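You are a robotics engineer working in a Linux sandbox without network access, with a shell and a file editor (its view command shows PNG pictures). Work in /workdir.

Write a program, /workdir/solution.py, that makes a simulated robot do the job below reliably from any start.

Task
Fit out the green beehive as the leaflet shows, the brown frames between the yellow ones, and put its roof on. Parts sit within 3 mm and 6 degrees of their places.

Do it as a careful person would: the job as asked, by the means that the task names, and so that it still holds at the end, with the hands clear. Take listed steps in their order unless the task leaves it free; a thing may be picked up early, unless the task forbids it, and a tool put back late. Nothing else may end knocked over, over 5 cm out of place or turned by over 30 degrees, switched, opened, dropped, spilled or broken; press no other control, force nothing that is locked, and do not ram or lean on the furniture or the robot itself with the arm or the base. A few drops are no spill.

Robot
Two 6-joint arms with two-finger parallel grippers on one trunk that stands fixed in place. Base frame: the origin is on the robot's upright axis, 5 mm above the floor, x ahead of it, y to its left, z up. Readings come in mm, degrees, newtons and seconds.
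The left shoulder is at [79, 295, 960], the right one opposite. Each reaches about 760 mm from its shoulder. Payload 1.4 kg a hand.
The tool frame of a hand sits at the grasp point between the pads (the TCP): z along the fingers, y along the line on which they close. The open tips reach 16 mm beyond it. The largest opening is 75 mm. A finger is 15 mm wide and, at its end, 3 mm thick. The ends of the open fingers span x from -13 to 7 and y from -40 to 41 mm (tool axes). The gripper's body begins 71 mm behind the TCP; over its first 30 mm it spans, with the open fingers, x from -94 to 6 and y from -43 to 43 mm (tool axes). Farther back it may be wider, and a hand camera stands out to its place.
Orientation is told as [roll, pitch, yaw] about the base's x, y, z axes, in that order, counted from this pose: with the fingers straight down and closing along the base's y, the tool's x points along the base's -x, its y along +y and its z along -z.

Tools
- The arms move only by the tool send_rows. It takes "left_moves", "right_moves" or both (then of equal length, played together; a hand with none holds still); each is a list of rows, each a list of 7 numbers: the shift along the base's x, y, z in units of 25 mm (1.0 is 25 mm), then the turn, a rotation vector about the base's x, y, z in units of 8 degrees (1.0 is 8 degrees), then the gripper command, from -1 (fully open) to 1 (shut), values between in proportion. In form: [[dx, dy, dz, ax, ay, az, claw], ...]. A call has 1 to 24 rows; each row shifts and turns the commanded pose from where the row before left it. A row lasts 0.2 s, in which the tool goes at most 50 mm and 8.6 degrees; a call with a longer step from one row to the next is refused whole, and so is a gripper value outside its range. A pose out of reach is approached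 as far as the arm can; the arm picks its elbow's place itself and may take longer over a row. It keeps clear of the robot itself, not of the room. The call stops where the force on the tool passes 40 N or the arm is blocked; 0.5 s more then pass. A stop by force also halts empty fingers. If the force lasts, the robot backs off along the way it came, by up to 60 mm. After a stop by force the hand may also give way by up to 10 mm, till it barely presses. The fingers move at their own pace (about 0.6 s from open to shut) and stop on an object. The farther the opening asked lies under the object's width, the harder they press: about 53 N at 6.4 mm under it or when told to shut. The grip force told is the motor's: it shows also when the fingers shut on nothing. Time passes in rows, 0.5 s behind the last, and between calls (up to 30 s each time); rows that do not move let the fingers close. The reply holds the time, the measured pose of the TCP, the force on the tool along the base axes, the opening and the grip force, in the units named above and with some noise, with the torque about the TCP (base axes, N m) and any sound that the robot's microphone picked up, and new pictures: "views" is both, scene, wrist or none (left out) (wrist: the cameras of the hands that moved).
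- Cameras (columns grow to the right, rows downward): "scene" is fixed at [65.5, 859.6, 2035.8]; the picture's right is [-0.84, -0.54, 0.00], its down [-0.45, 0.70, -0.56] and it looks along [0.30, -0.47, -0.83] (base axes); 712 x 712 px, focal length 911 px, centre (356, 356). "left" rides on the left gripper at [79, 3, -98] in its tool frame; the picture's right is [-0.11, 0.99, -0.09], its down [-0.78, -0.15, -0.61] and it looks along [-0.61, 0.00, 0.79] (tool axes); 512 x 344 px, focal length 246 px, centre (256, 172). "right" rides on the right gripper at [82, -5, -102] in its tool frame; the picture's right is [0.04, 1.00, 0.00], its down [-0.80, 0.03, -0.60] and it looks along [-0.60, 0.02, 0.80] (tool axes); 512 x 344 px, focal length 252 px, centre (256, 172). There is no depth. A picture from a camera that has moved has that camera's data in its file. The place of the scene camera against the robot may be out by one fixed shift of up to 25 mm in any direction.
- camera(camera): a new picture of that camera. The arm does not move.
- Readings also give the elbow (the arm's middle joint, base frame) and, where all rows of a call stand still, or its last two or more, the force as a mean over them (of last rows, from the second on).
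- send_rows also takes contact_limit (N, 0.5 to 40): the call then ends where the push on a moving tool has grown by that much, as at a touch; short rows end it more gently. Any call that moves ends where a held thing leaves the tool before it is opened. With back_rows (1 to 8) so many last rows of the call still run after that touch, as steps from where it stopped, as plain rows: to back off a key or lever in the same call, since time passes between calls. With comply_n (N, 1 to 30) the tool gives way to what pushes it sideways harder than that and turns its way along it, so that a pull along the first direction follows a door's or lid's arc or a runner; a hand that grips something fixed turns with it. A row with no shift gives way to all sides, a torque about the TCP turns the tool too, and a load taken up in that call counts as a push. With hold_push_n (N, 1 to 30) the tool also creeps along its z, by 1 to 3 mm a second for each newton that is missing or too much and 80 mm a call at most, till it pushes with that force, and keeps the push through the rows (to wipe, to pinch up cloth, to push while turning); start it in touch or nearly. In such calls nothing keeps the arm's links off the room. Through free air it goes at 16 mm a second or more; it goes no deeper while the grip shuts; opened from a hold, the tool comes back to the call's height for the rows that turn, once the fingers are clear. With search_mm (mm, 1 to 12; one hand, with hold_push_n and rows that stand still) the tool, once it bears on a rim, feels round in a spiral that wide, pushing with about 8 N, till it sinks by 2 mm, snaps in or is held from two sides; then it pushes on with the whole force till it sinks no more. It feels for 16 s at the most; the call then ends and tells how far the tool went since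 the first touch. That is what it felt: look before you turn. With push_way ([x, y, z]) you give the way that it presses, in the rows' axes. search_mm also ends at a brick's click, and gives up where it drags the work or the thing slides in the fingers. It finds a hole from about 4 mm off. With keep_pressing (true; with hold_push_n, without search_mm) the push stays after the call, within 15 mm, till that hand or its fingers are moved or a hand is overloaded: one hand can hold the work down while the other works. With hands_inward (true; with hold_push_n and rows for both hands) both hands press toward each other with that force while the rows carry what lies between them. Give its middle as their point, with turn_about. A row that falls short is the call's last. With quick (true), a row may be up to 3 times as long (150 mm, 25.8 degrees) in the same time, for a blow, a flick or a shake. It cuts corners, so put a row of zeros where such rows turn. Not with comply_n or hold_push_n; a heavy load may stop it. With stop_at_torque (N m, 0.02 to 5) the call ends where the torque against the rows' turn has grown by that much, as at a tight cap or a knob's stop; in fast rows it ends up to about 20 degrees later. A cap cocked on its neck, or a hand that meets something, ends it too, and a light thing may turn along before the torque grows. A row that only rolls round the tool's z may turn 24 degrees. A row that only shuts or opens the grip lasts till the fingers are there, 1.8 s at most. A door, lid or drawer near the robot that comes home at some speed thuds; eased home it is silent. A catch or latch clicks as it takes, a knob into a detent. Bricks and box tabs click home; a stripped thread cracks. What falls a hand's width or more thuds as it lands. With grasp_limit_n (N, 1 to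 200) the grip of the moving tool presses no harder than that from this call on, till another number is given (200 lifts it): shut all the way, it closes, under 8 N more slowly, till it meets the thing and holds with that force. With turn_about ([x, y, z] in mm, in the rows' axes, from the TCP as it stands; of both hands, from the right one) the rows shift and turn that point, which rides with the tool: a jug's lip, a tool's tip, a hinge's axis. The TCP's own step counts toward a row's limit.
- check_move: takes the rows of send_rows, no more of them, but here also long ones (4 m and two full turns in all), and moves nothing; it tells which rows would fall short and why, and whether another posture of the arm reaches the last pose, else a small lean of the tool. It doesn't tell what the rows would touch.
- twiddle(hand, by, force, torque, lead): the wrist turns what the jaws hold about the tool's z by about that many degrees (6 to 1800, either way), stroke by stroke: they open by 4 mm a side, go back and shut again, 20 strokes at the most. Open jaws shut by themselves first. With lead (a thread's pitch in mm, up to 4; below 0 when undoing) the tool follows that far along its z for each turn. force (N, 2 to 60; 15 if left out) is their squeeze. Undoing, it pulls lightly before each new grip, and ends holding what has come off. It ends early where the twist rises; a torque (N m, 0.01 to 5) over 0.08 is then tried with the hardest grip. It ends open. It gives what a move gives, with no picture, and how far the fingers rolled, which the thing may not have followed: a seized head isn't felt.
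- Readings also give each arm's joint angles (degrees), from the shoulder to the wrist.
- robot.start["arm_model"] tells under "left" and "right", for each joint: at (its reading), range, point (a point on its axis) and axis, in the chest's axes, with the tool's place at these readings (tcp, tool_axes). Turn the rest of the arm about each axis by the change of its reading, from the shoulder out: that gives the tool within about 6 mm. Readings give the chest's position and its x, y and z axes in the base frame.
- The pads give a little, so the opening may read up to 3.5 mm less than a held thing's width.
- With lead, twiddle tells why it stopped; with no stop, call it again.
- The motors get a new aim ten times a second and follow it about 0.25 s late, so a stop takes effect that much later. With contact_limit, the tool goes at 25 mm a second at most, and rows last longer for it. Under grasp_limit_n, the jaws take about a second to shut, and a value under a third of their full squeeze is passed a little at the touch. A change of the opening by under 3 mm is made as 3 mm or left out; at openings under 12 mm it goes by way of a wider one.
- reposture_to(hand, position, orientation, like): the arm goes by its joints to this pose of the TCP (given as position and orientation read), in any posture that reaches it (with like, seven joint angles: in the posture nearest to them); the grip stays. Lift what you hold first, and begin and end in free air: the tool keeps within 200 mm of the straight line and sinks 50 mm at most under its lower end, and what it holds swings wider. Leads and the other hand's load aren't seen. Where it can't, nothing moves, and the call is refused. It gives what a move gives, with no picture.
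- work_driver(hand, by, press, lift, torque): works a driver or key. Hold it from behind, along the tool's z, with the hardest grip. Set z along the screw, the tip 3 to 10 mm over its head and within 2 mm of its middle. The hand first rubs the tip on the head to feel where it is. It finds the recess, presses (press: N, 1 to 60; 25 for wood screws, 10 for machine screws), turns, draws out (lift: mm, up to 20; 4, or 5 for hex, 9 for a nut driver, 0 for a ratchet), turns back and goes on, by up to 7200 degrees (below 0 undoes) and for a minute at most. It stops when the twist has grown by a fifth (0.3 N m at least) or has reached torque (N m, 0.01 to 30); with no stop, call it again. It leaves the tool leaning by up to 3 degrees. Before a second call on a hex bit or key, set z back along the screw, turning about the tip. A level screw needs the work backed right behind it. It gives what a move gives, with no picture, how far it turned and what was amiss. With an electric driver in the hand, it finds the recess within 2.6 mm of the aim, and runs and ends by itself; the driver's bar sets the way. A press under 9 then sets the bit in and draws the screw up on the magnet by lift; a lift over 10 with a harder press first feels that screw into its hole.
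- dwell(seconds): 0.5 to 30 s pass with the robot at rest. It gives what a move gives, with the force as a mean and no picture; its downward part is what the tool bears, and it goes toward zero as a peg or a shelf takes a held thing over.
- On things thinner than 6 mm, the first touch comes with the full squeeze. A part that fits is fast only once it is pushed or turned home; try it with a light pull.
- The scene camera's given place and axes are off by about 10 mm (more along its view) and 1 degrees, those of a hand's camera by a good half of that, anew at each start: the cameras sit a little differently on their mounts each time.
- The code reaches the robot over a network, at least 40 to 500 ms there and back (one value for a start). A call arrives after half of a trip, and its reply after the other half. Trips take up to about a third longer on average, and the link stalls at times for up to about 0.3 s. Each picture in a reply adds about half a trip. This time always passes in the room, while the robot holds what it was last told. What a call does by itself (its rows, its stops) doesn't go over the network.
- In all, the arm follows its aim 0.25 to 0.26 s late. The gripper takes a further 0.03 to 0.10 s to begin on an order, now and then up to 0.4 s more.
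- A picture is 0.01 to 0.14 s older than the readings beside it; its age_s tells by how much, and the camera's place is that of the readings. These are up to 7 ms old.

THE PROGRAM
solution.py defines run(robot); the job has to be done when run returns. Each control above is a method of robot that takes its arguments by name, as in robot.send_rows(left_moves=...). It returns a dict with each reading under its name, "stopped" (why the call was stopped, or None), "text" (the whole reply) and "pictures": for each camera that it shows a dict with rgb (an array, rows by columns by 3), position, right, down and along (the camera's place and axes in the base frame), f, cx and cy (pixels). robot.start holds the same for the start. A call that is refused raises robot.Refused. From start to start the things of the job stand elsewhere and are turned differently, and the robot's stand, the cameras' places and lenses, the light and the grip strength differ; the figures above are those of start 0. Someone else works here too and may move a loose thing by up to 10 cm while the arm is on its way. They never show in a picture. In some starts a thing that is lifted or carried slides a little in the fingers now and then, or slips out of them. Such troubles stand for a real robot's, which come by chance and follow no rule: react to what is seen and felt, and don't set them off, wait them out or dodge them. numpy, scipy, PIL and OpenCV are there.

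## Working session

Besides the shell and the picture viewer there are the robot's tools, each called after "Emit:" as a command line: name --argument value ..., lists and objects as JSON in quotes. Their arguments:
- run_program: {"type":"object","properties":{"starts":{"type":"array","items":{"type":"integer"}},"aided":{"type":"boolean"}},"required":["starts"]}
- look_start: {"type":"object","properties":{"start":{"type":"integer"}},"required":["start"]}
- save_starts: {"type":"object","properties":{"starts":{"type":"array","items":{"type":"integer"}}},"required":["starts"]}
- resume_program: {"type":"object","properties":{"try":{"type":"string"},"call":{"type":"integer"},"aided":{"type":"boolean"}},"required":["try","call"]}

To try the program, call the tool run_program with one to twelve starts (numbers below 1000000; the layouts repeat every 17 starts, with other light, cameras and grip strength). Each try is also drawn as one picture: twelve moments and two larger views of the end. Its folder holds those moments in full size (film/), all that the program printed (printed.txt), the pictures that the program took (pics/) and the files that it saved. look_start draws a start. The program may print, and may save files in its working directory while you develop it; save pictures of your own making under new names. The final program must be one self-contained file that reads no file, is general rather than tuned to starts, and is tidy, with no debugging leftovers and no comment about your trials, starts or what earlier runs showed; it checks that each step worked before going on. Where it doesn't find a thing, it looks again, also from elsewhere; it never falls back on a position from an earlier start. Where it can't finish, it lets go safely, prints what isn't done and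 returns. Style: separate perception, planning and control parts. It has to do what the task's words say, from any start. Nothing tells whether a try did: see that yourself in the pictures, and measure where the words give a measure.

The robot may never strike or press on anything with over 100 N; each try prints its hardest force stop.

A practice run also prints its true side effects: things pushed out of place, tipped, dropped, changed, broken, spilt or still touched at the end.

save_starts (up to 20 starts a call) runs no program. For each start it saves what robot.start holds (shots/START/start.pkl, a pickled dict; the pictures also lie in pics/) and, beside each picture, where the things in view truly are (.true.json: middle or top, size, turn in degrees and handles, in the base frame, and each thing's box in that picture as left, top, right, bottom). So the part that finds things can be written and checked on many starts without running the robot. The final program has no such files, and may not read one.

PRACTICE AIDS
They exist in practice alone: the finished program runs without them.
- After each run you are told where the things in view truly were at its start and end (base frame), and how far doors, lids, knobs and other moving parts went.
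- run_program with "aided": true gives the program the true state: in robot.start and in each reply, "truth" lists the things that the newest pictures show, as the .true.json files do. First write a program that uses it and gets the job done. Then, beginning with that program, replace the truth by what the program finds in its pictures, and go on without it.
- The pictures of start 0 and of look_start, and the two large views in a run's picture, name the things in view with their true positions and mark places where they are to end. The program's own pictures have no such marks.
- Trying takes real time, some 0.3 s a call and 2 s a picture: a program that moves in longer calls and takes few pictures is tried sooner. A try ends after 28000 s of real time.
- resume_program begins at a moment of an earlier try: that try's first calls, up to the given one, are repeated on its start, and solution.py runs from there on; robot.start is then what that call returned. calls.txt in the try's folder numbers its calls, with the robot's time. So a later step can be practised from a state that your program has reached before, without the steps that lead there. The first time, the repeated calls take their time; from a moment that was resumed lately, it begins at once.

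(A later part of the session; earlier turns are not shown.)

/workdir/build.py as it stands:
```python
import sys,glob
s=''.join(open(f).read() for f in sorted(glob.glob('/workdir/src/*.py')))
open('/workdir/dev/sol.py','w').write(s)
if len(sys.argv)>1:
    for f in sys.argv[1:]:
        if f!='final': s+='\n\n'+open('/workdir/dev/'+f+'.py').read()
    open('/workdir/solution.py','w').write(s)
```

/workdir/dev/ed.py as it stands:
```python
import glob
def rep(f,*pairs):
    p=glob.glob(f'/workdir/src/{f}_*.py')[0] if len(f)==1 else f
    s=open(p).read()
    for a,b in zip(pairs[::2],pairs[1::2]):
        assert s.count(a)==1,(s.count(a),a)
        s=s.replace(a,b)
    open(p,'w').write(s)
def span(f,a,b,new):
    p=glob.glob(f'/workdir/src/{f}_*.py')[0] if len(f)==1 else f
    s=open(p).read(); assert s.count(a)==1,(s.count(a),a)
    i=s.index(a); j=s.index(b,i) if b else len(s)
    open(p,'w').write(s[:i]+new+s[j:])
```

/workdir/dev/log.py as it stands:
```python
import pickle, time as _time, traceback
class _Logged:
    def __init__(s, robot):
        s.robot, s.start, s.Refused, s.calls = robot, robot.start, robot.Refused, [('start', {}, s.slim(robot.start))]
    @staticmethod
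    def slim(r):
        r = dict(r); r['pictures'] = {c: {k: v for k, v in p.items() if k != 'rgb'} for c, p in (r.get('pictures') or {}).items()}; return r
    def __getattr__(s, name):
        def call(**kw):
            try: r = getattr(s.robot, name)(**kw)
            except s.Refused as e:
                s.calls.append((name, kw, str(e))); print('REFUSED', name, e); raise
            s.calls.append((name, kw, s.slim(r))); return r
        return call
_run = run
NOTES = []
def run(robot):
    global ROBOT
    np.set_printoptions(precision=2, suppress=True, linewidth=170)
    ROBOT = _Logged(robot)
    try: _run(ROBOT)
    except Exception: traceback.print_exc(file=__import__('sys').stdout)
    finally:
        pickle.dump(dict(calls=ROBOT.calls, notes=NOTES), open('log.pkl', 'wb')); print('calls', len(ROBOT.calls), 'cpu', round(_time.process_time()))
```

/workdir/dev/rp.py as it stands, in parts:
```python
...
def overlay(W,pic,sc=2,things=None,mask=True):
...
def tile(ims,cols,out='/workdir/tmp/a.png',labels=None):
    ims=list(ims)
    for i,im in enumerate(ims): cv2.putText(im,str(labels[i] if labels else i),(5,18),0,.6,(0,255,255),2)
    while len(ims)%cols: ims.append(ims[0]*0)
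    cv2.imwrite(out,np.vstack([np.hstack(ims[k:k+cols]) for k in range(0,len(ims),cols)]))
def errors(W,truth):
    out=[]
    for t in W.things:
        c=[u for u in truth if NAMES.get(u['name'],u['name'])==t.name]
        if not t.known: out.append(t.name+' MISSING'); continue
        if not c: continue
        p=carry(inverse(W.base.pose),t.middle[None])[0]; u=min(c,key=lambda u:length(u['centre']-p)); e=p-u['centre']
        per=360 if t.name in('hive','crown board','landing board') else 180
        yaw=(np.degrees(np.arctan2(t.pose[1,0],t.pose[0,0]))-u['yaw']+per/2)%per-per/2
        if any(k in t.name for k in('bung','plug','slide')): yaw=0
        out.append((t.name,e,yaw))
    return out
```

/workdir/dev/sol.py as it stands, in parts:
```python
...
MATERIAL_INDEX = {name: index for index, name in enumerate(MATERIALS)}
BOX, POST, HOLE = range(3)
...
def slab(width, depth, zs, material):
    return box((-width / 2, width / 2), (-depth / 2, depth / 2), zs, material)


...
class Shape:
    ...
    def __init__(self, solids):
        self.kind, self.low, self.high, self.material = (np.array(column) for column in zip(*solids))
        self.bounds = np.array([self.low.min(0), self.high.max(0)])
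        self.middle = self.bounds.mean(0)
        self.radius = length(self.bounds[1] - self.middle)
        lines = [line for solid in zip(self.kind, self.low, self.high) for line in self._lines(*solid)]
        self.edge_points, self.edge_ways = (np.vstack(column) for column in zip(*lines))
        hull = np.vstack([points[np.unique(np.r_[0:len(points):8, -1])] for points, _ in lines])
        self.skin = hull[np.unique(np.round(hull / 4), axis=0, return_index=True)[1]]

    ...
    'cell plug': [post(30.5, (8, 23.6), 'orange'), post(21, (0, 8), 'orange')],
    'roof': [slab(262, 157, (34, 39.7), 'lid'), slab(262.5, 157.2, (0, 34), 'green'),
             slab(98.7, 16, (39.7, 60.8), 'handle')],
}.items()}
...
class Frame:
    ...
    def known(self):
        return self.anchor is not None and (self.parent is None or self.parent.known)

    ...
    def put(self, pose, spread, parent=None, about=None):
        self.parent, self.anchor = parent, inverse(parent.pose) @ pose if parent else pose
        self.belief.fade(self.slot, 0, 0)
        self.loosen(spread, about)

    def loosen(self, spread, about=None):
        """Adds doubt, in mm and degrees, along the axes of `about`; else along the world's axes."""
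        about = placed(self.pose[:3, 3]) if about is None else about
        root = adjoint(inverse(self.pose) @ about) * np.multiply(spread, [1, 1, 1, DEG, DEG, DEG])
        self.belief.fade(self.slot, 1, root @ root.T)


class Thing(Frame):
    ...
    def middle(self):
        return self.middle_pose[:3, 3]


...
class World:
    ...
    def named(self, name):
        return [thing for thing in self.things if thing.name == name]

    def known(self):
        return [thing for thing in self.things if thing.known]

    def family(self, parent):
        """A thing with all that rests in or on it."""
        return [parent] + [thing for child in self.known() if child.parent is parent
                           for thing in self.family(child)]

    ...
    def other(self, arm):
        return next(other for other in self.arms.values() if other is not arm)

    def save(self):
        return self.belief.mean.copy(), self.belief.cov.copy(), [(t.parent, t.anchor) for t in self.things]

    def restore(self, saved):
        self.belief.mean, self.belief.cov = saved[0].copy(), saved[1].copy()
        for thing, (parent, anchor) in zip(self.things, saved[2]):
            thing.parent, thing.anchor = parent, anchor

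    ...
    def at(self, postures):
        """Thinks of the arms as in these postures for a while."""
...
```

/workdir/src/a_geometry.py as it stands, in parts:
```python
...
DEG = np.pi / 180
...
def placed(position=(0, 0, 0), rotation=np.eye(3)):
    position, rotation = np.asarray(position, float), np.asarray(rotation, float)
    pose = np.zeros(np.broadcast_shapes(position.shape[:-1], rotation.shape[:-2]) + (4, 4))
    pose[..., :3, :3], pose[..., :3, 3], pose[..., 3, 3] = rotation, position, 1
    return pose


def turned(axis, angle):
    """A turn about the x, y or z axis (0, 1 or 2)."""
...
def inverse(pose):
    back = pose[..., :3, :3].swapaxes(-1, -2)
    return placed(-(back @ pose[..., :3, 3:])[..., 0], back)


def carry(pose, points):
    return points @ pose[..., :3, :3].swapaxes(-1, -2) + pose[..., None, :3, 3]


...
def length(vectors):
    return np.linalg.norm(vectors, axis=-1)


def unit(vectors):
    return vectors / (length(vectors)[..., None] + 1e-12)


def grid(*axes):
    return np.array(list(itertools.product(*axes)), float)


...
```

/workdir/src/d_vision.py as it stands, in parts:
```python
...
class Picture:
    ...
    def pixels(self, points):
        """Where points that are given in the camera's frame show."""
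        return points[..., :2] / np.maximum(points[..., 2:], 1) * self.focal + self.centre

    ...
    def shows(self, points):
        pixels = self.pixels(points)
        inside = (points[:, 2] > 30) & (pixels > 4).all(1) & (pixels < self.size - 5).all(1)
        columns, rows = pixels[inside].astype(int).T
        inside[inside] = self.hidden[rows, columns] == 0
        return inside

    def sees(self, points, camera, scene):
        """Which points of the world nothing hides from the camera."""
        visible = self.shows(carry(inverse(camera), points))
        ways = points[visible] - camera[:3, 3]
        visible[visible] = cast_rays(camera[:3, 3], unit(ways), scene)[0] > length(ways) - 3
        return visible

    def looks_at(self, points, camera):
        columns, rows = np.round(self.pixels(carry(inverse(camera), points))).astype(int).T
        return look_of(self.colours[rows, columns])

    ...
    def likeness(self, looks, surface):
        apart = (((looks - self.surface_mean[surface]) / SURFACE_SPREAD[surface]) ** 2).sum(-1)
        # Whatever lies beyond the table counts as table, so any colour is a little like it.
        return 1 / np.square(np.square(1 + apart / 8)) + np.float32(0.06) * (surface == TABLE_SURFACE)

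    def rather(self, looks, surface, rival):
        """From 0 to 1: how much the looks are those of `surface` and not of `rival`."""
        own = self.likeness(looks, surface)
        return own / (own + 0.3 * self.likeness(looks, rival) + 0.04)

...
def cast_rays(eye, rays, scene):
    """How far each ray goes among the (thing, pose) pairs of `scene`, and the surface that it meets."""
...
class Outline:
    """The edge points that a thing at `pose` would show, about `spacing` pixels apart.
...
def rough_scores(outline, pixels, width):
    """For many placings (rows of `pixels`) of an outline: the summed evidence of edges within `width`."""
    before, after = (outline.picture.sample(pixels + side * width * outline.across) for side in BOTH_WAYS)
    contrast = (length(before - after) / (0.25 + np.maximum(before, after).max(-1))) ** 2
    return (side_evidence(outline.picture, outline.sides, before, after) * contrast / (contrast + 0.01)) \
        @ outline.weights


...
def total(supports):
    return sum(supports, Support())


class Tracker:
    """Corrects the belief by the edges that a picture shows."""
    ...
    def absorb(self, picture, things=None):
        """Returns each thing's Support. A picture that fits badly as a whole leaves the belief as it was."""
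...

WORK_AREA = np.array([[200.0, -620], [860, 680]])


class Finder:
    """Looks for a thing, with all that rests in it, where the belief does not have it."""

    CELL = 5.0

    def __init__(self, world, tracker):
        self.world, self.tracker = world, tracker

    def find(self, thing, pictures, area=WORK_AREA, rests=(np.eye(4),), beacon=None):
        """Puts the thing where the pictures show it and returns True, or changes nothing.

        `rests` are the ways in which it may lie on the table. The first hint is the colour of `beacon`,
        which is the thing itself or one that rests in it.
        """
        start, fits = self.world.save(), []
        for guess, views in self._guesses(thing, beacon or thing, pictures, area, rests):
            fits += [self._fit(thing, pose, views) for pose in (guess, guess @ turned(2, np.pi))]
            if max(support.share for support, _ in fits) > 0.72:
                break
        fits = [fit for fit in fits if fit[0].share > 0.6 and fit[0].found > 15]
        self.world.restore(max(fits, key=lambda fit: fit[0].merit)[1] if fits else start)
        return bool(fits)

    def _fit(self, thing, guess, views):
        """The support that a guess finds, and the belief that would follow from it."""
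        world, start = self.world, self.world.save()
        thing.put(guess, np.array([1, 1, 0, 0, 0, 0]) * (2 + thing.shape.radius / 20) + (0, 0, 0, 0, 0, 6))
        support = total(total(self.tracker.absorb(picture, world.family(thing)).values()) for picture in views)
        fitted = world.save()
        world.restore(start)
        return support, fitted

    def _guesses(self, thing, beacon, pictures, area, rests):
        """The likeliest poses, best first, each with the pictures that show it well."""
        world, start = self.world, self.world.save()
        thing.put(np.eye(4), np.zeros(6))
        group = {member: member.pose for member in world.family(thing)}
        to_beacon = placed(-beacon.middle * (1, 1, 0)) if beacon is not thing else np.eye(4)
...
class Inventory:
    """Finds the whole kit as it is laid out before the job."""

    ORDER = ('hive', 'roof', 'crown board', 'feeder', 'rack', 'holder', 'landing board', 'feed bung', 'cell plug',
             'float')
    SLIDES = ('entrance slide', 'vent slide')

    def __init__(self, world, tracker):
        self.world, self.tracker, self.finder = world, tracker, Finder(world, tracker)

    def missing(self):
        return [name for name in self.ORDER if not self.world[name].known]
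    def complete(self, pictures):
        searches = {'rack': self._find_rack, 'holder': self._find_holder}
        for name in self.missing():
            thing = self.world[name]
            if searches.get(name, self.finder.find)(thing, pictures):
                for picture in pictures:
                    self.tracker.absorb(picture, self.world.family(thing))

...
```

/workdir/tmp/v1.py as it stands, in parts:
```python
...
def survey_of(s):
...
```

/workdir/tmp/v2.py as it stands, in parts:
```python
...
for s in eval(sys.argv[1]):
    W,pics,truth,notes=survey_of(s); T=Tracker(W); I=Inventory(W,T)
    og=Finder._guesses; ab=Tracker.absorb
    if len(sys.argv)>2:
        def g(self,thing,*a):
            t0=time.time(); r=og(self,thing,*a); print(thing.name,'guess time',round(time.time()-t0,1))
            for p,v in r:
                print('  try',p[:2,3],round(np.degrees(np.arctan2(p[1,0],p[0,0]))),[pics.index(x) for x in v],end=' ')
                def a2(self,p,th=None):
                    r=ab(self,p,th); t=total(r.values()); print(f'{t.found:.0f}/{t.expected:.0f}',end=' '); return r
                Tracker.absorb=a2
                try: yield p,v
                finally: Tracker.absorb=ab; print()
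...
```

```bash
cd /workdir && echo 'export OMP_NUM_THREADS=1 OPENBLAS_NUM_THREADS=1' > env.sh && sed -i '1i import os; os.environ["OPENBLAS_NUM_THREADS"]="1"; os.environ["OMP_NUM_THREADS"]="1"' dev/tworld.py && cd dev && python - <<'EOF'
from ed import *
rep('b',"""[slab(262, 157, (34, 39.7), 'lid'), slab(262.5, 157.2, (0, 34), 'green'),
             slab(98.7, 16, (39.7, 60.8), 'handle')]""","""[slab(98.7, 16, (39.7, 60.8), 'handle'), slab(262, 157, (34, 39.7), 'lid'),
             slab(262.5, 157.2, (0, 34), 'green')]""")
rep('d',"('hive', 'roof', 'crown board', 'feeder', 'rack', 'holder',","('hive', 'crown board', 'feeder', 'rack', 'roof', 'holder',")
EOF
cd .. && python build.py && (python tmp/v2.py "[23]" v > tmp/o2.txt & sleep 8; python tmp/v2.py "[20]" v > tmp/o1.txt; wait; cat tmp/o1.txt tmp/o2.txt)
```

```text
hive guess time 3.4
  try [591.23  62.45] 90 [17, 6, 0, 7] 337/424 304/392 147/260 385/489 407/488 357/432 185/312 422/512 
crown board guess time 1.2
  try [ 380.7  -302.89] -90 [14, 18, 20, 0] 117/136 113/134 117/136 63/74 105/140 96/149 100/137 56/70 
feeder guess time 1.8
  try [425.   237.69] 135 [11, 2, 0, 8] 73/93 84/100 80/123 101/121 80/100 89/106 80/124 97/115 
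rack guess time 4.4
  try [ 547.67 -265.  ] -105 [21, 18, 14, 0] 416/502 343/442 251/306 161/204 472/568 336/433 254/311 158/200 
roof guess time 1.5
  try [439.33 420.  ] 180 [10, 12, 0, 8] 197/234 128/154 313/385 188/239 201/240 130/156 315/387 185/236 
holder guess time 2.3
  try [ 526.87 -220.04] 75 [18, 2, 17, 16] 0/0 8/13 0/0 15/32 9/13 14/29 0/0 18/37 
  try [ 535.21 -278.72] -60 [21, 15, 22, 0] 8/20 4/12 18/29 8/10 5/21 6/17 19/37 4/6 
  try [568.18 297.47] 180 [8, 4, 0, 10] 50/77 33/81 29/54 20/38 23/64 19/59 16/46 11/35 
holder guess time 2.4
  try [560.78 298.09] -15 [8, 4, 0, 11] 49/80 36/76 33/54 49/106 32/86 31/80 15/51 34/116 
  try [562.86 300.31] -15 [8, 4, 0, 10] 47/71 44/84 30/44 26/45 31/82 28/79 15/53 18/51 
  try [ 528.05 -223.13] -135 [18, 2, 17, 16] 6/10 15/25 0/0 2/7 11/22 15/32 0/0 5/13 
landing board guess time 1.3
  try [320.5  85. ] -105 [2, 16, 11, 0] 47/52 32/37 32/36 29/40 38/51 28/34 23/35 19/43 
feed bung guess time 0.9
  try [390.    21.32] 0 [6, 16, 11, 0] 23/27 20/23 20/24 19/22 23/28 22/25 20/23 21/25 
cell plug guess time 0.9
  try [328.37  -6.73] 0 [16, 2, 0, 11] 20/24 20/24 14/18 16/20 19/24 18/22 15/20 18/21 
float guess time 1.4
  try [459.09 310.  ] 75 [4, 8, 10, 5] 22/50 5/22 16/31 16/31 17/43 9/22 13/30 13/33 
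  try [366.82 519.54] -90 [0, 10, 4, 12] 38/94 22/49 16/46 16/36 38/96 20/51 15/41 14/30 
  try [439.54 529.54] 90 [10, 0, 4, 12] 16/38 28/93 11/33 13/30 17/39 30/92 13/39 13/32 
== 20 time 31 scale 1.0132186906657241 1.016260162601626 table 730.442774992411 730.0
hive 6,-0,-0 0; rack 7,-0,-0 -0; holder MISSING; landin 7,-1,-1 -0; entrance slide MISSING; vent slide MISSING; feeder 7,0,-0 0; float MISSING; exclud 7,-0,-0 -0; crown  6,0,-1 -0; feed b 7,-1,-0 0; cell p 6,-0,-1 0; roof 6,1,-1 0; brood  6,0,-1 -0; honey  6,1,-1 -0; brood  7,-0,-1 -0; honey  7,-0,-1 -0
hive guess time 3.2
  try [503.77 158.77] -60 [8, 11, 0, 17] 635/754 399/510 153/230 351/430 513/678 361/504 132/212 262/336 
crown board guess time 1.1
  try [ 460. -200.] -75 [18, 21, 15, 20] 160/188 152/173 69/79 75/86 144/192 138/175 62/81 66/90 
feeder guess time 1.5
  try [441.35 358.65] 75 [4, 10, 0, 8] 115/138 84/105 71/97 61/71 111/135 88/110 75/102 62/71 
rack guess time 4.7
  try [646.9  -93.45] 60 [18, 7, 17, 6] 428/522 261/327 319/393 137/162 428/524 256/316 327/406 128/154 
roof guess time 1.6
  try [429.33 462.66] -60 [10, 4, 0, 12] 45/178 51/182 106/166 100/215 68/234 50/178 110/174 101/216 
  try [595.    52.66] -60 [17, 7, 16, 6] 15/98 7/21 9/40 6/38 34/149 9/22 11/42 6/38 
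  try [653.67  67.  ] 30 [8, 17, 11, 7] 23/84 11/71 16/47 14/69 23/83 9/64 11/56 9/72 
holder guess time 2.0
  try [325.45 267.75] -75 [2, 16, 0, 4] 80/109 29/42 40/57 48/93 64/133 27/62 38/61 33/95 
  try [332.85 270.43] -60 [2, 16, 0, 4] 79/108 30/43 41/58 48/92 65/133 24/56 42/72 31/90 
  try [655.3   7.6] 45 [8, 18, 16, 7] 20/44 11/18 0/0 0/0 17/51 18/46 5/8 0/0 
landing board guess time 1.2
  try [345.5 155. ] -75 [5, 11, 16, 10] 30/34 35/39 22/26 15/18 20/31 27/40 17/26 17/26 
feed bung guess time 0.7
  try [378.68 -13.68] 0 [6, 16, 11, 21] 25/29 20/24 21/25 20/22 26/30 22/26 21/25 20/23 
cell plug guess time 0.8
  try [441.73 -38.37] 0 [6, 16, 21, 11] 18/20 16/19 15/18 12/18 19/22 15/18 14/16 11/16 
float guess time 1.3
  try [600.   414.54] 120 [4, 8, 0, 10] 30/36 31/37 48/55 22/26 30/35 33/40 47/53 21/25 
== 23 time 28 scale 0.9587181188746839 0.9715447154471545 table 738.1413660095071 730.0
hive -3,-4,6 -0; rack -6,-2,7 -0; holder 1,-2,7 -1; landin -1,-1,7 -1; entran -9,-11,6 0; vent s 1,-4,8 0; feeder -1,-5,7 -1; float -1,-7,7 0; exclud -7,-2,7 -0; crown  -5,1,7 -1; feed b -3,1,8 0; cell p -4,0,7 0; roof MISSING; brood  -6,-1,7 -0; brood  -7,-1,7 -0; honey  -6,-2,7 -0; honey  -6,-3,7 -0
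```

```bash
cd /workdir && cat > tmp/v3.py <<'EOF'
import sys; sys.path.insert(0,'/workdir/tmp')
from v1 import *
from multiprocessing import Pool
def f(a):
    s,idx=a; W,pics,truth,notes=survey_of(s); Inventory(W,Tracker(W)).complete(pics)
    return [overlay(W,pics[i],1.25,mask=False) for i in idx]
if __name__=='__main__':
    A=eval(sys.argv[1]); tile(sum(Pool(2).map(f,A),[]),3,labels=[(s,i) for s,idx in A for i in idx])
EOF
python tmp/v3.py "[(20,(0,2,4,5,8)),(23,(2,4,10,12))]"
```

```text
(no output)
```

View /workdir/tmp/a.png

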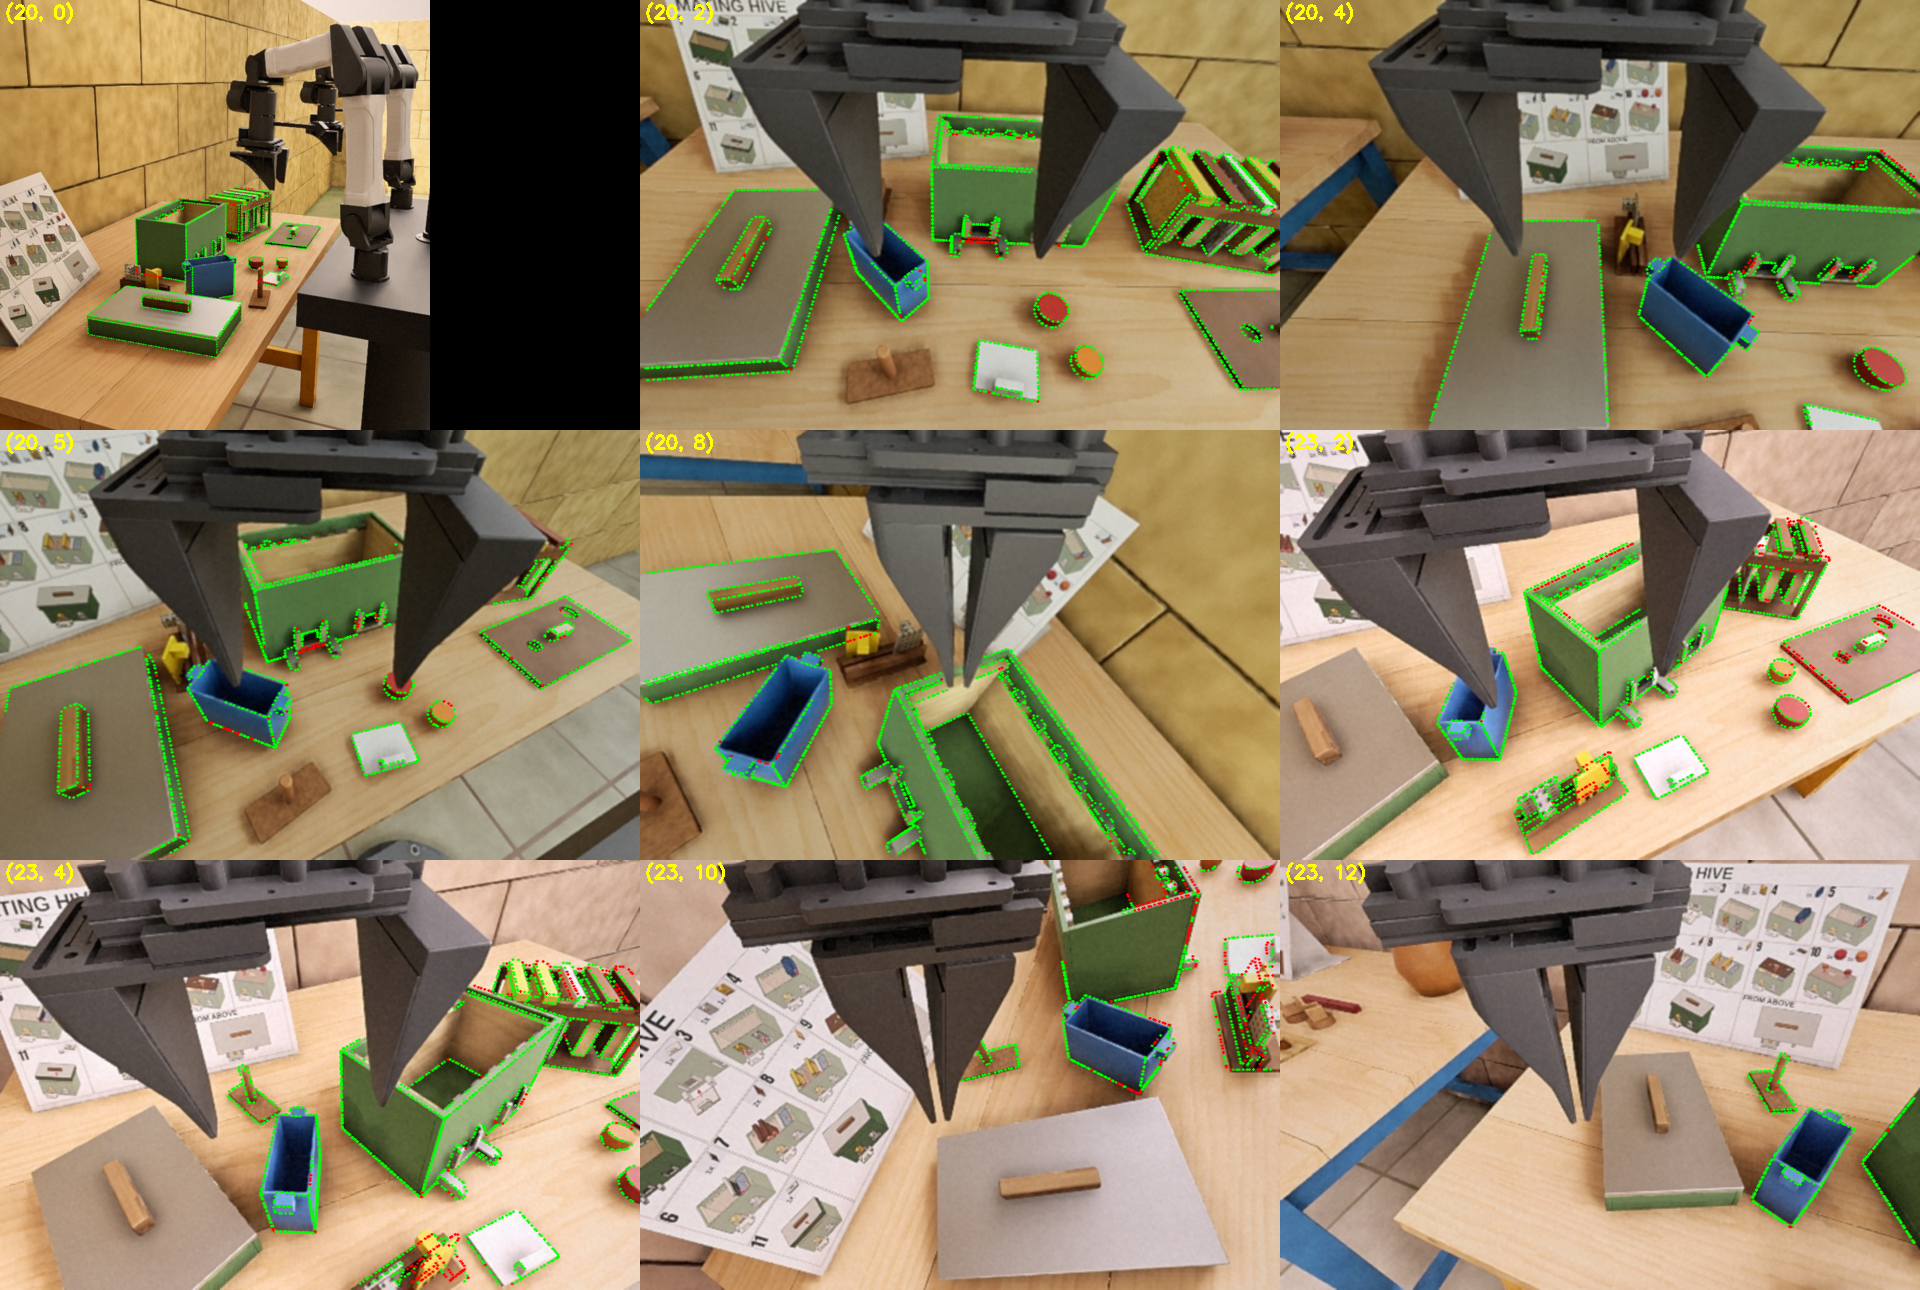

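```bash
cd /workdir && cat > tmp/v4.py <<'EOF'
import sys; sys.path.insert(0,'/workdir/tmp')
from v1 import *
ims=[];lab=[]
for s in eval(sys.argv[1]):
    W,pics,truth,notes=survey_of(s); T={t['name']:t for t in truth}
    c=(np.array(T['entrance slide']['centre'])+T['vent slide']['centre'])/2-740*Z; C=[]
    print(s,[(T[n]['yaw'],T[n]['size']) for n in('entrance slide','vent slide')],[a.camera_mount[:3,3] for a in W.arms.values()])
    for i,p in enumerate(pics):
        with W.at(p.postures): v=carry(inverse(p.pose),c+grid((-30,30),(-30,30),[0]))
        if p.shows(v).all() and p.name!='scene': C.append((v[:,2].mean(),i,p.pixels(v).mean(0)))
    for d,i,px in sorted(C)[:5]:
        k=380/(150*pics[i].focal/d); ims.append(cv2.warpAffine((pics[i].colours**.8*255).astype(np.uint8)[:,:,::-1],np.array([[-k,0,190+k*px[0]],[0,-k,150+k*px[1]]]),(380,300),flags=cv2.INTER_CUBIC)); lab.append((s,i))
tile(ims,5,labels=lab)
EOF
python tmp/v4.py "[17,20,22,23]"
```

```text
17 [(-8.0, [41.0, 25.0, 62.0]), (152.0, [41.0, 25.0, 62.0])] [array([ 87.84,   6.33, -99.29]), array([ 78.21,  -5.59, -94.23])]
20 [(-20.0, [41.0, 24.0, 61.0]), (-179.0, [41.0, 24.0, 61.0])] [array([ 81.85,   4.88, -98.36]), array([  88.65,   -9.87, -110.11])]
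22 [(104.0, [40.0, 24.0, 59.0]), (81.0, [40.0, 24.0, 59.0])] [array([  89.46,   12.36, -109.51]), array([ 71.11,  -9.78, -91.16])]
23 [(113.0, [39.0, 23.0, 59.0]), (-68.0, [39.0, 23.0, 59.0])] [array([  84.3 ,    3.58, -107.73]), array([  86.56,  -13.2 , -103.26])]
```

View /workdir/tmp/a.png

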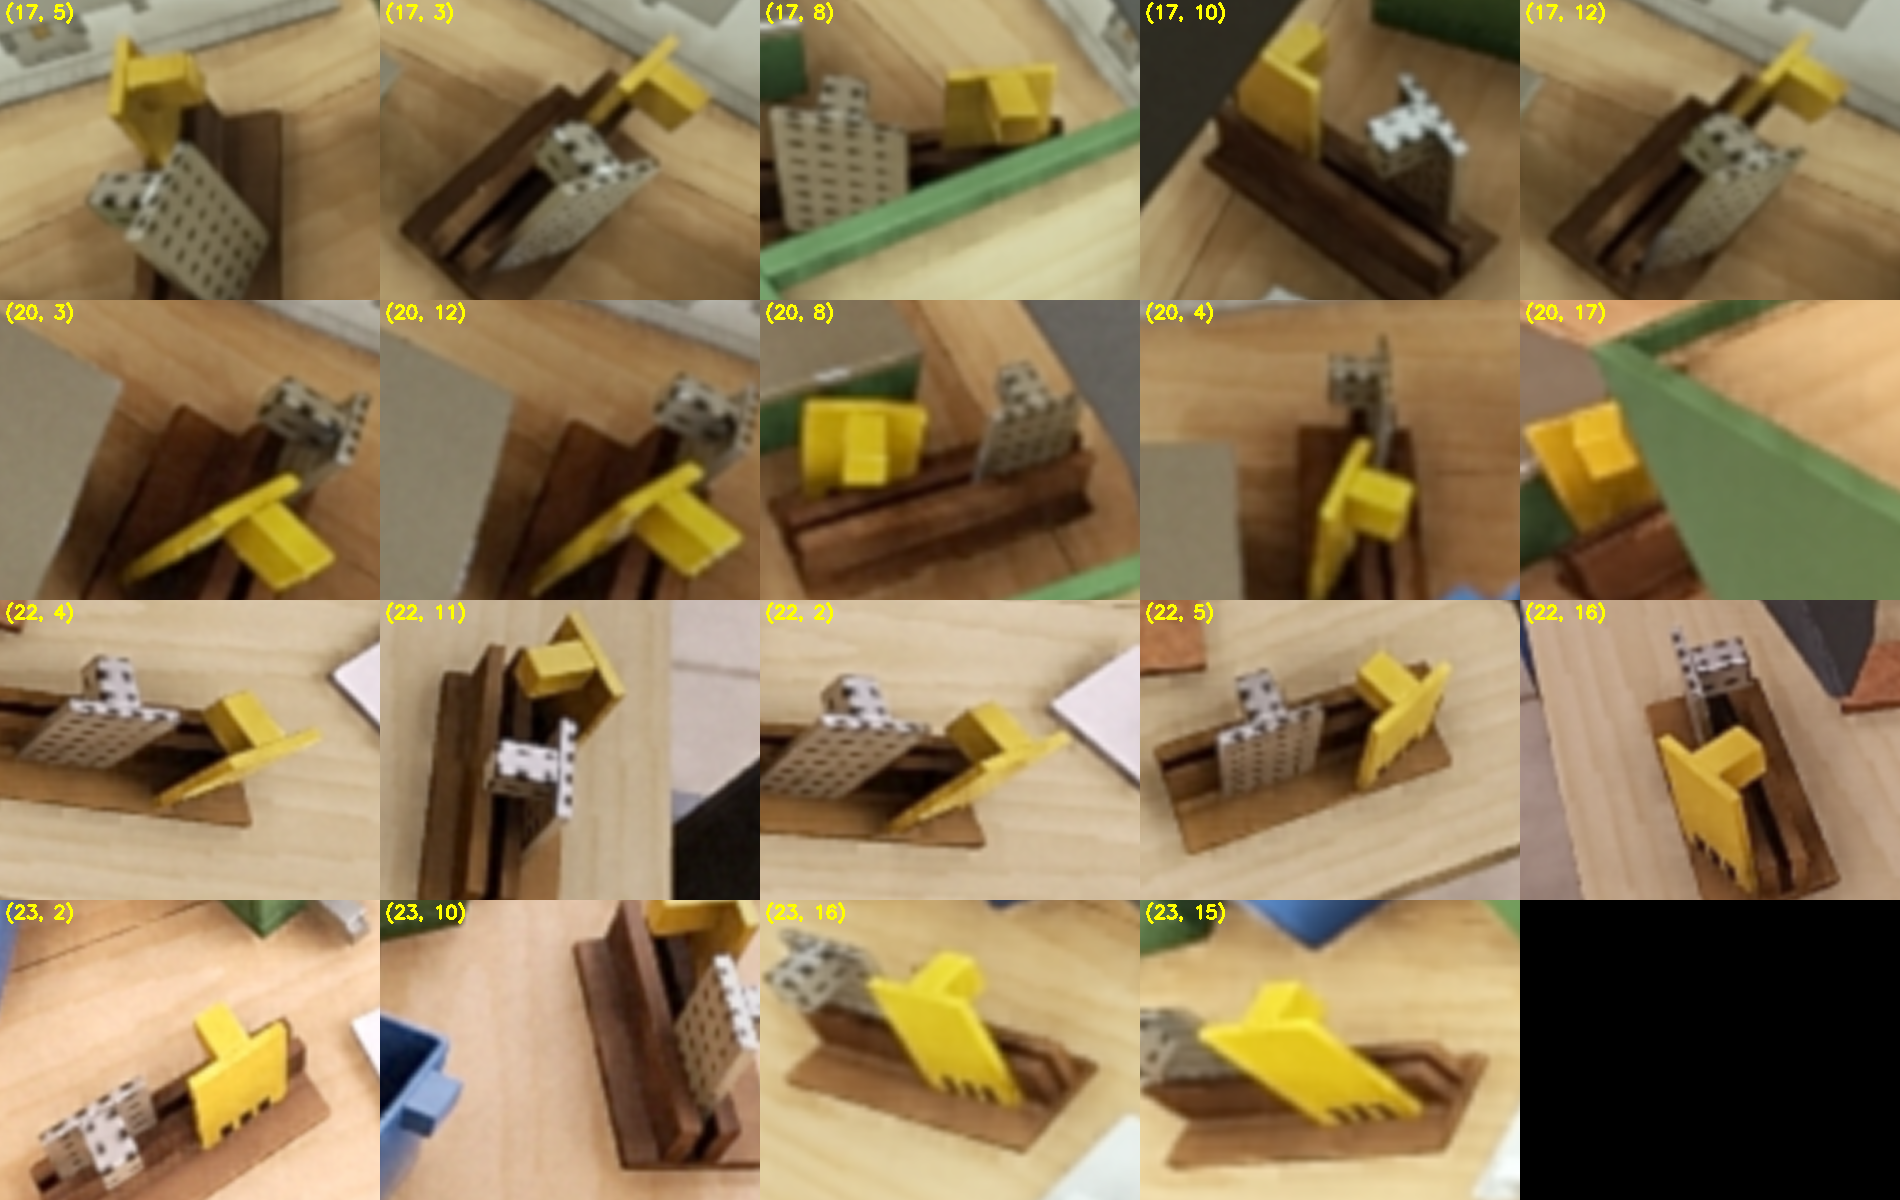

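```bash
cd /workdir && cd dev && python - <<'EOF'
from ed import *
span('d',"WORK_AREA = ",None,'''WORK_AREA = np.array([[200.0, -620], [860, 680]])
UPRIGHT = np.eye(4)[None]


class Finder:
    """Looks in some pictures for a thing, with all that rests in it, where the belief does not have it."""

    CELL = 5.0

    def __init__(self, tracker, thing, pictures):
        self.world, self.tracker, self.thing = tracker.world, tracker, thing
        start = self.world.save()
        thing.put(np.eye(4), np.zeros(6))
        self.group = {member: member.pose for member in self.world.family(thing)}
        self.world.restore(start)
        self.scene = [(other, other.pose) for other in self.world.known() if other not in self.group]
        self.cameras = {}
        for picture in pictures:
            with self.world.at(picture.postures):
                self.cameras[picture] = picture.pose
        self.world.restore(start)

    def find(self, area=WORK_AREA, rests=UPRIGHT, beacon=None, spots=None):
        """Puts the thing where the pictures show it and returns True, or changes nothing.

        `rests` are the ways in which it may lie on the table. It is sought at `spots`, or else where the
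        colour of `beacon` shows, which is the thing itself or the one in its middle.
        """
        fits = []
        for guess, views in self._guesses(area, rests, beacon or self.thing, spots):
            about = placed(carry(guess, self.thing.shape.core[None] * self.thing.scale)[0])
            fits += [self._fit(pose, views) for pose in (guess, about @ turned(2, np.pi) @ inverse(about) @ guess)]
            if max(support.share for support, _ in fits) > 0.72:
                break
        fits = [fit for fit in fits if fit[0].share > 0.6 and fit[0].found > 15]
        if fits:
            self.world.restore(max(fits, key=lambda fit: fit[0].merit)[1])
        return bool(fits)

    def _fit(self, guess, views):
        """The support that a guess finds, and the belief that would follow from it."""
        world, thing, start = self.world, self.thing, self.world.save()
        for _ in range(2):
            world.restore(start)
            thing.put(guess, np.array([1, 1, 0, 0, 0, 0]) * (2 + thing.shape.radius / 20) + (0, 0, 0, 0, 0, 6))
            support = total(total(self.tracker.absorb(picture, list(self.group)).values()) for picture in views)
            guess, fitted = thing.pose, world.save()
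            if not 0.45 < support.share < 0.72:
                break
        world.restore(start)
        return support, fitted

    def _guesses(self, area, rests, beacon, spots):
        """Likely poses, the better ones sooner, each with the pictures that show it well."""
        ranked = [spots or self._spots(beacon, rest @ self.group[beacon], area) for rest in rests]
        for first in range(0, 12, 3):
            guesses = [self._best_pose(spot, rest) for rest, spots in zip(rests, ranked)
                       for spot in spots[first:first + 3]]
            for score, pose, views in sorted(guesses, key=lambda guess: -guess[0])[:3]:
                if score > 0.1:
                    yield pose, views

    def _spots(self, thing, pose, area):
        """Places where the colour of the thing's first solid shows at that solid's height."""
        shape, surface = thing.shape, 2 * thing.shape.material[0]
        corners = carry(pose, grid(*zip(shape.low[0], shape.high[0])) * thing.scale)
        xs, ys = (np.arange(low, high, self.CELL) for low, high in area.T)
        points = grid(xs, ys, [corners[:, 2].max()])
        votes, counts = np.zeros(len(points)), np.full(len(points), 0.5)
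        for picture, camera in self.cameras.items():
            index = np.flatnonzero(picture.shows(carry(inverse(camera), points)))
            ways = points[index] - camera[:3, 3]
            depths, behind, _ = cast_rays(camera[:3, 3], unit(ways), self.scene)
            looks, open_to_view = picture.looks_at(points[index], camera), depths > length(ways) - 3
            own = np.maximum(picture.likeness(looks, surface), 0.5 * picture.likeness(looks, surface + 1))
            votes[index] += open_to_view * own / (own + 2 * picture.likeness(looks, behind) + 0.1)
            counts[index] += open_to_view
        size = np.sqrt(np.ptp(corners[:, :2], axis=0).prod())
        inner, outer = (np.divide(*(cv2.GaussianBlur(sums.reshape(len(xs), -1), (0, 0), blur / self.CELL).ravel()
                                    for sums in (votes, counts))) for blur in (size / 3, size))
        heat, spots = inner - outer, []
        while len(spots) < 12 and heat.max() > 0.02:
            spots.append(points[heat.argmax()])
            heat[length(points - spots[-1]) < 0.5 * size + 15] = 0
        return spots

    def _best_views(self, spot):
        """Four pictures that show the spot large, and from different sides."""
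        pictures, cameras = list(self.cameras), np.array(list(self.cameras.values()))
        round_it = spot + grid((-1, 0, 1), (-1, 0, 1), [0]) * self.thing.shape.radius / 2
        ways = cameras[:, :3, 3] - spot
        worth = np.array([picture.sees(round_it, camera, self.scene).mean() ** 2 * picture.focal
                          for picture, camera in self.cameras.items()]) / length(ways) * (0.5 + unit(ways)[:, 2])
        views = []
        while len(views) < 4 and worth.max() > 0:
            views.append(pictures[worth.argmax()])
            worth *= np.minimum(length(unit(ways) - unit(ways)[worth.argmax()]) / 0.7, 1)
        return views

    def _best_pose(self, spot, rest):
        """Tries all headings and a grid of shifts round the spot."""
        shape, views = self.thing.shape, self._best_views(spot)
        step = 2 + shape.radius / 18
        shifts = grid(range(-5, 6), range(-5, 6), [0]) * step
        rest = placed(carry(rest, shape.core[None] * self.thing.scale)[0] * (-1, -1, 0)) @ rest
        symmetric = (shape.kind == POST).all() and abs(rest[2, 2]) > 0.9
        best = 0, None, views
        for heading in np.arange(0, 1 if symmetric else 360, 15) * DEG:
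            pose = placed(spot * (1, 1, 0)) @ turned(2, heading) @ rest
            members = [(member, pose @ place) for member, place in self.group.items()]
            found, expected = np.zeros(len(shifts)), 6
            for picture in views[:3]:
                camera = self.cameras[picture]
                width = np.clip(0.8 * step * picture.focal / length(spot - camera[:3, 3]), 2.5, 7)
                for member, place in members:
                    outline = Outline(picture, camera, member, place, members + self.scene, width, 2 * width)
                    if len(outline.points):
                        seen = carry(inverse(camera), carry(place, outline.points * member.scale) + shifts[:, None])
                        found += rough_scores(outline, picture.pixels(seen), width)
                        expected += outline.weights.sum()
            if found.max() / expected > best[0]:
                best = found.max() / expected, placed(shifts[found.argmax()]) @ pose, views
        return best


class Inventory:
    """Finds the whole kit as it is laid out before the job."""

    ORDER = ('hive', 'crown board', 'feeder', 'rack', 'roof', 'holder', 'entrance slide', 'vent slide',
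             'landing board', 'feed bung', 'cell plug', 'float')

    def __init__(self, tracker):
        self.world, self.tracker = tracker.world, tracker
        self.first_doubt = self.world.belief.cov.copy()

    def missing(self):
        return [name for name in self.ORDER if not self.world[name].known]

    def complete(self, pictures):
        searches = {'rack': self._find_rack, 'entrance slide': self._find_slide, 'vent slide': self._find_slide}
        for name in self.missing():
            found = searches.get(name, Finder.find)(Finder(self.tracker, self.world[name], pictures))
            if found and name in ('hive', 'rack'):
                self._refit(pictures)
        self._refit(pictures)

    def _refit(self, pictures):
        """Searching reads the same pictures many times, so the belief is built anew from one reading."""
        self.world.belief.cov = self.first_doubt.copy()
        for thing in self.world.known():
            thing.loosen((2, 2, 0.7, 1, 1, 2) if thing.parent else (5, 5, 0, 0, 0, 2))
        for picture in pictures:
            self.tracker.absorb(picture)

    def _find_rack(self, finder):
        rack, frames, excluder = finder.thing, self.world.named('any frame'), self.world['excluder']
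        rack.put(np.eye(4), np.zeros(6))
        for part, place in zip(frames + [excluder], [(-76, 0, 20), (-38, 0, 20), (38, 0, 20), (76, 0, 20), (0, 0, 9)]):
            part.put(placed(np.multiply(place, part.scale)), (1, 1.5, 0.5, 0.2, 0.5, 0.7), rack)
        rack.anchor = None
        if not Finder(self.tracker, rack, finder.cameras).find(beacon=excluder):
            return False
        frames.sort(key=lambda frame: self._yellowness(frame, finder.cameras))
        for frame, name in zip(frames, ['brood frame'] * 2 + ['honey frame'] * 2):
            frame.name = name
        return True

    def _yellowness(self, frame, cameras):
        points = carry(frame.pose, grid((-3, 3), range(-50, 51, 10), [106]) * frame.scale)
        scene, votes = [(thing, thing.pose) for thing in self.world.known()], [0]
        yellow, brown = 2 * MATERIAL_INDEX['yellow'], 2 * MATERIAL_INDEX['brown']
        for picture, camera in cameras.items():
            looks = picture.looks_at(points[picture.sees(points, camera, scene)], camera)
            votes += list(picture.rather(looks, yellow, brown) - picture.rather(looks, brown, yellow))
        return np.mean(votes)

    def _find_slide(self, finder):
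        """A slide stands at one end of the holder, in its slot or beside it; or anywhere on the table."""
        slide, holder = finder.thing, self.world['holder']
        if holder.known:
            ends = carry(holder.pose, grid((-30, 30), [0], [45]))
            if finder.find(rests=placed([6 * holder.scale * Z]), spots=list(ends)):
                slide.put(slide.pose, (1, 1, 0.7, 1, 1, 2), holder)
                return True
        return finder.find()
''')
rep('b',"""        self.radius = length""","""        self.core = np.average((self.low + self.high) / 2, 0, np.prod(self.high - self.low, 1))
        self.radius = length""")
rep('/workdir/tmp/v2.py',"Inventory(W,T)","Inventory(T)","def g(self,thing,*a):","def g(self,*a):","r=og(self,thing,*a); print(thing.name,'guess time',round(time.time()-t0,1))","r=og(self,*a); print(self.thing.name)")
rep('/workdir/tmp/v3.py',"Inventory(W,Tracker(W))","Inventory(Tracker(W))")
rep('/workdir/dev/rp.py',"'landing board') else","'landing board','entrance slide','vent slide') else","('bung','plug','slide')","('bung','plug')")
EOF
cd .. && python build.py && (python tmp/v2.py "range(17,22)" > tmp/o1.txt & python tmp/v2.py "range(22,26)" > tmp/o2.txt; wait; cat tmp/o1.txt tmp/o2.txt)
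```

```text
== 17 time 42 scale 1.0305372449166454 1.032520325203252 table 736.711653407221 735.0
hive 2,-5,1 -1; rack 1,-5,2 -1; holder -149,-0,-2 28; landin 2,-4,2 -1; entran 6,-4,-4 -0; vent s 6,-3,-4 -0; feeder 2,-3,2 -0; float MISSING; exclud 1,-5,1 -0; crown  0,-4,2 -1; feed b 1,-3,1 0; cell p 1,-4,1 0; roof 3,-3,1 0; brood  2,-5,2 -1; brood  5,-8,0 2; honey  1,-5,2 -0; honey  1,-6,1 -1
== 18 time 29 scale 1.0309589743758354 1.032520325203252 table 739.3569547099746 739.0
hive -3,-2,-0 0; rack -5,-3,1 -1; holder -3,-1,2 0; landin -3,-2,0 -0; entran -3,-2,1 0; vent s -3,-2,1 0; feeder -3,-2,1 -1; float -3,-2,0 0; exclud -5,-3,1 -1; crown  -5,-3,0 0; feed b -4,-2,-0 0; cell p -5,-2,-0 0; roof -2,-2,-0 -0; honey  -5,-4,0 -1; honey  -6,-3,-0 -1; brood  -5,-3,0 -0; brood  -5,-3,0 -0
== 19 time 41 scale 1.0750657092648135 1.0731707317073171 table 735.2641587143843 733.0
hive 0,-1,2 0; rack 1,-2,2 -0; holder -164,44,1 28; landin -0,-1,2 0; entran 3,-1,-3 -0; vent s 3,0,-3 2; feeder 0,-0,1 0; float 44,-581,2 84; exclud -0,-2,2 -0; crown  -0,-2,2 -0; feed b -1,-1,1 0; cell p 0,-2,1 0; roof -1,0,1 0; brood  -0,-2,1 -0; honey  -1,-2,2 -0; honey  0,-1,1 -0; brood  -1,-2,2 0
== 20 time 39 scale 1.0142767882890662 1.016260162601626 table 730.3158832861807 730.0
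hive 3,-0,-0 0; rack 4,-1,-1 -0; holder MISSING; landin 4,-1,-1 -0; entran 5,-1,-6 0; vent s 6,-3,-6 -1; feeder 4,0,-0 0; float 3,-0,-1 -0; exclud 4,-1,-1 -0; crown  4,-1,-1 0; feed b 4,-1,-1 0; cell p 3,-0,-1 0; roof 3,0,-1 0; brood  4,-0,-1 -0; honey  4,0,-1 -0; brood  4,-0,-1 -0; honey  4,-0,-1 -0
== 21 time 32 scale 1.0140117201601513 1.0121951219512195 table 736.1299300050407 734.0
hive -3,-1,1 -0; rack -3,-2,1 0; holder -4,0,0 -0; landin -4,-0,1 0; entran -3,-1,1 -1; vent s -3,0,1 -0; feeder -3,-0,2 -0; float -3,-0,1 1; exclud -3,-2,2 0; crown  -3,-2,1 -0; feed b -4,-1,1 0; cell p -4,-1,1 0; roof -3,0,1 -0; honey  -3,-2,1 0; honey  -3,-2,1 0; brood  -3,-1,1 0; brood  -3,-2,1 0
== 22 time 34 scale 0.9851158241284407 0.9878048780487805 table 737.528118937875 734.0
hive -1,0,3 0; rack -1,0,3 -0; holder -1,-0,2 -0; landin -2,-1,3 -0; entran -1,-1,3 1; vent s -1,-1,3 0; feeder -1,-1,3 -0; float -2,-0,2 0; exclud -1,0,3 -0; crown  -1,-0,3 0; feed b -1,-1,3 0; cell p -1,-1,3 0; roof -2,0,2 -0; honey  -1,0,3 -0; brood  -1,-0,3 -0; honey  -2,-0,3 -0; brood  -1,-1,3 -0
== 23 time 43 scale 0.9592813071980661 0.9715447154471545 table 738.5075179839853 730.0
hive -5,-3,7 -0; rack -8,-1,7 -0; holder 270,-65,9 -8; landin -3,-2,8 -1; entran -0,-3,2 -0; vent slide MISSING; feeder -3,-4,8 -0; float -4,-6,7 0; exclud -8,-1,7 -0; crown  -7,1,7 -0; feed b -5,0,8 0; cell p -6,0,8 0; roof -2,-6,8 -0; brood  -7,-0,7 -0; brood  -8,-1,7 -0; honey  -8,-1,7 -0; honey  -8,-2,7 0
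== 24 time 37 scale 1.0438000800267337 1.0447154471544715 table 745.2878950109617 743.0
hive 6,-2,1 -1; rack 5,-1,1 0; holder MISSING; landin 7,-1,1 0; entran 8,-4,-4 -1; vent s 8,-5,-4 0; feeder 7,-0,1 -0; float 7,-2,1 -1; exclud 5,-1,1 0; crown  6,-0,1 -0; feed b 7,-1,1 0; cell p 7,-1,1 0; roof 7,-1,1 -0; honey  6,-1,1 0; brood  5,-0,1 -1; brood  6,-1,1 0; honey  6,-1,1 -0
== 25 time 41 scale 1.0709366088441135 1.0731707317073171 table 746.1409049481434 745.0
hive -1,3,0 0; rack 0,2,1 -0; holder 94,31,-2 81; landin -2,2,1 -0; entrance slide MISSING; vent s -2,2,-5 0; feeder -2,3,1 1; float -2,3,0 -0; exclud -1,2,1 0; crown  0,0,1 0; feed b -2,1,1 0; cell p -2,1,1 0; roof -3,3,1 1; honey  -1,2,1 0; honey  -1,2,1 -0; brood  1,2,1 -0; brood  2,1,0 -0
```

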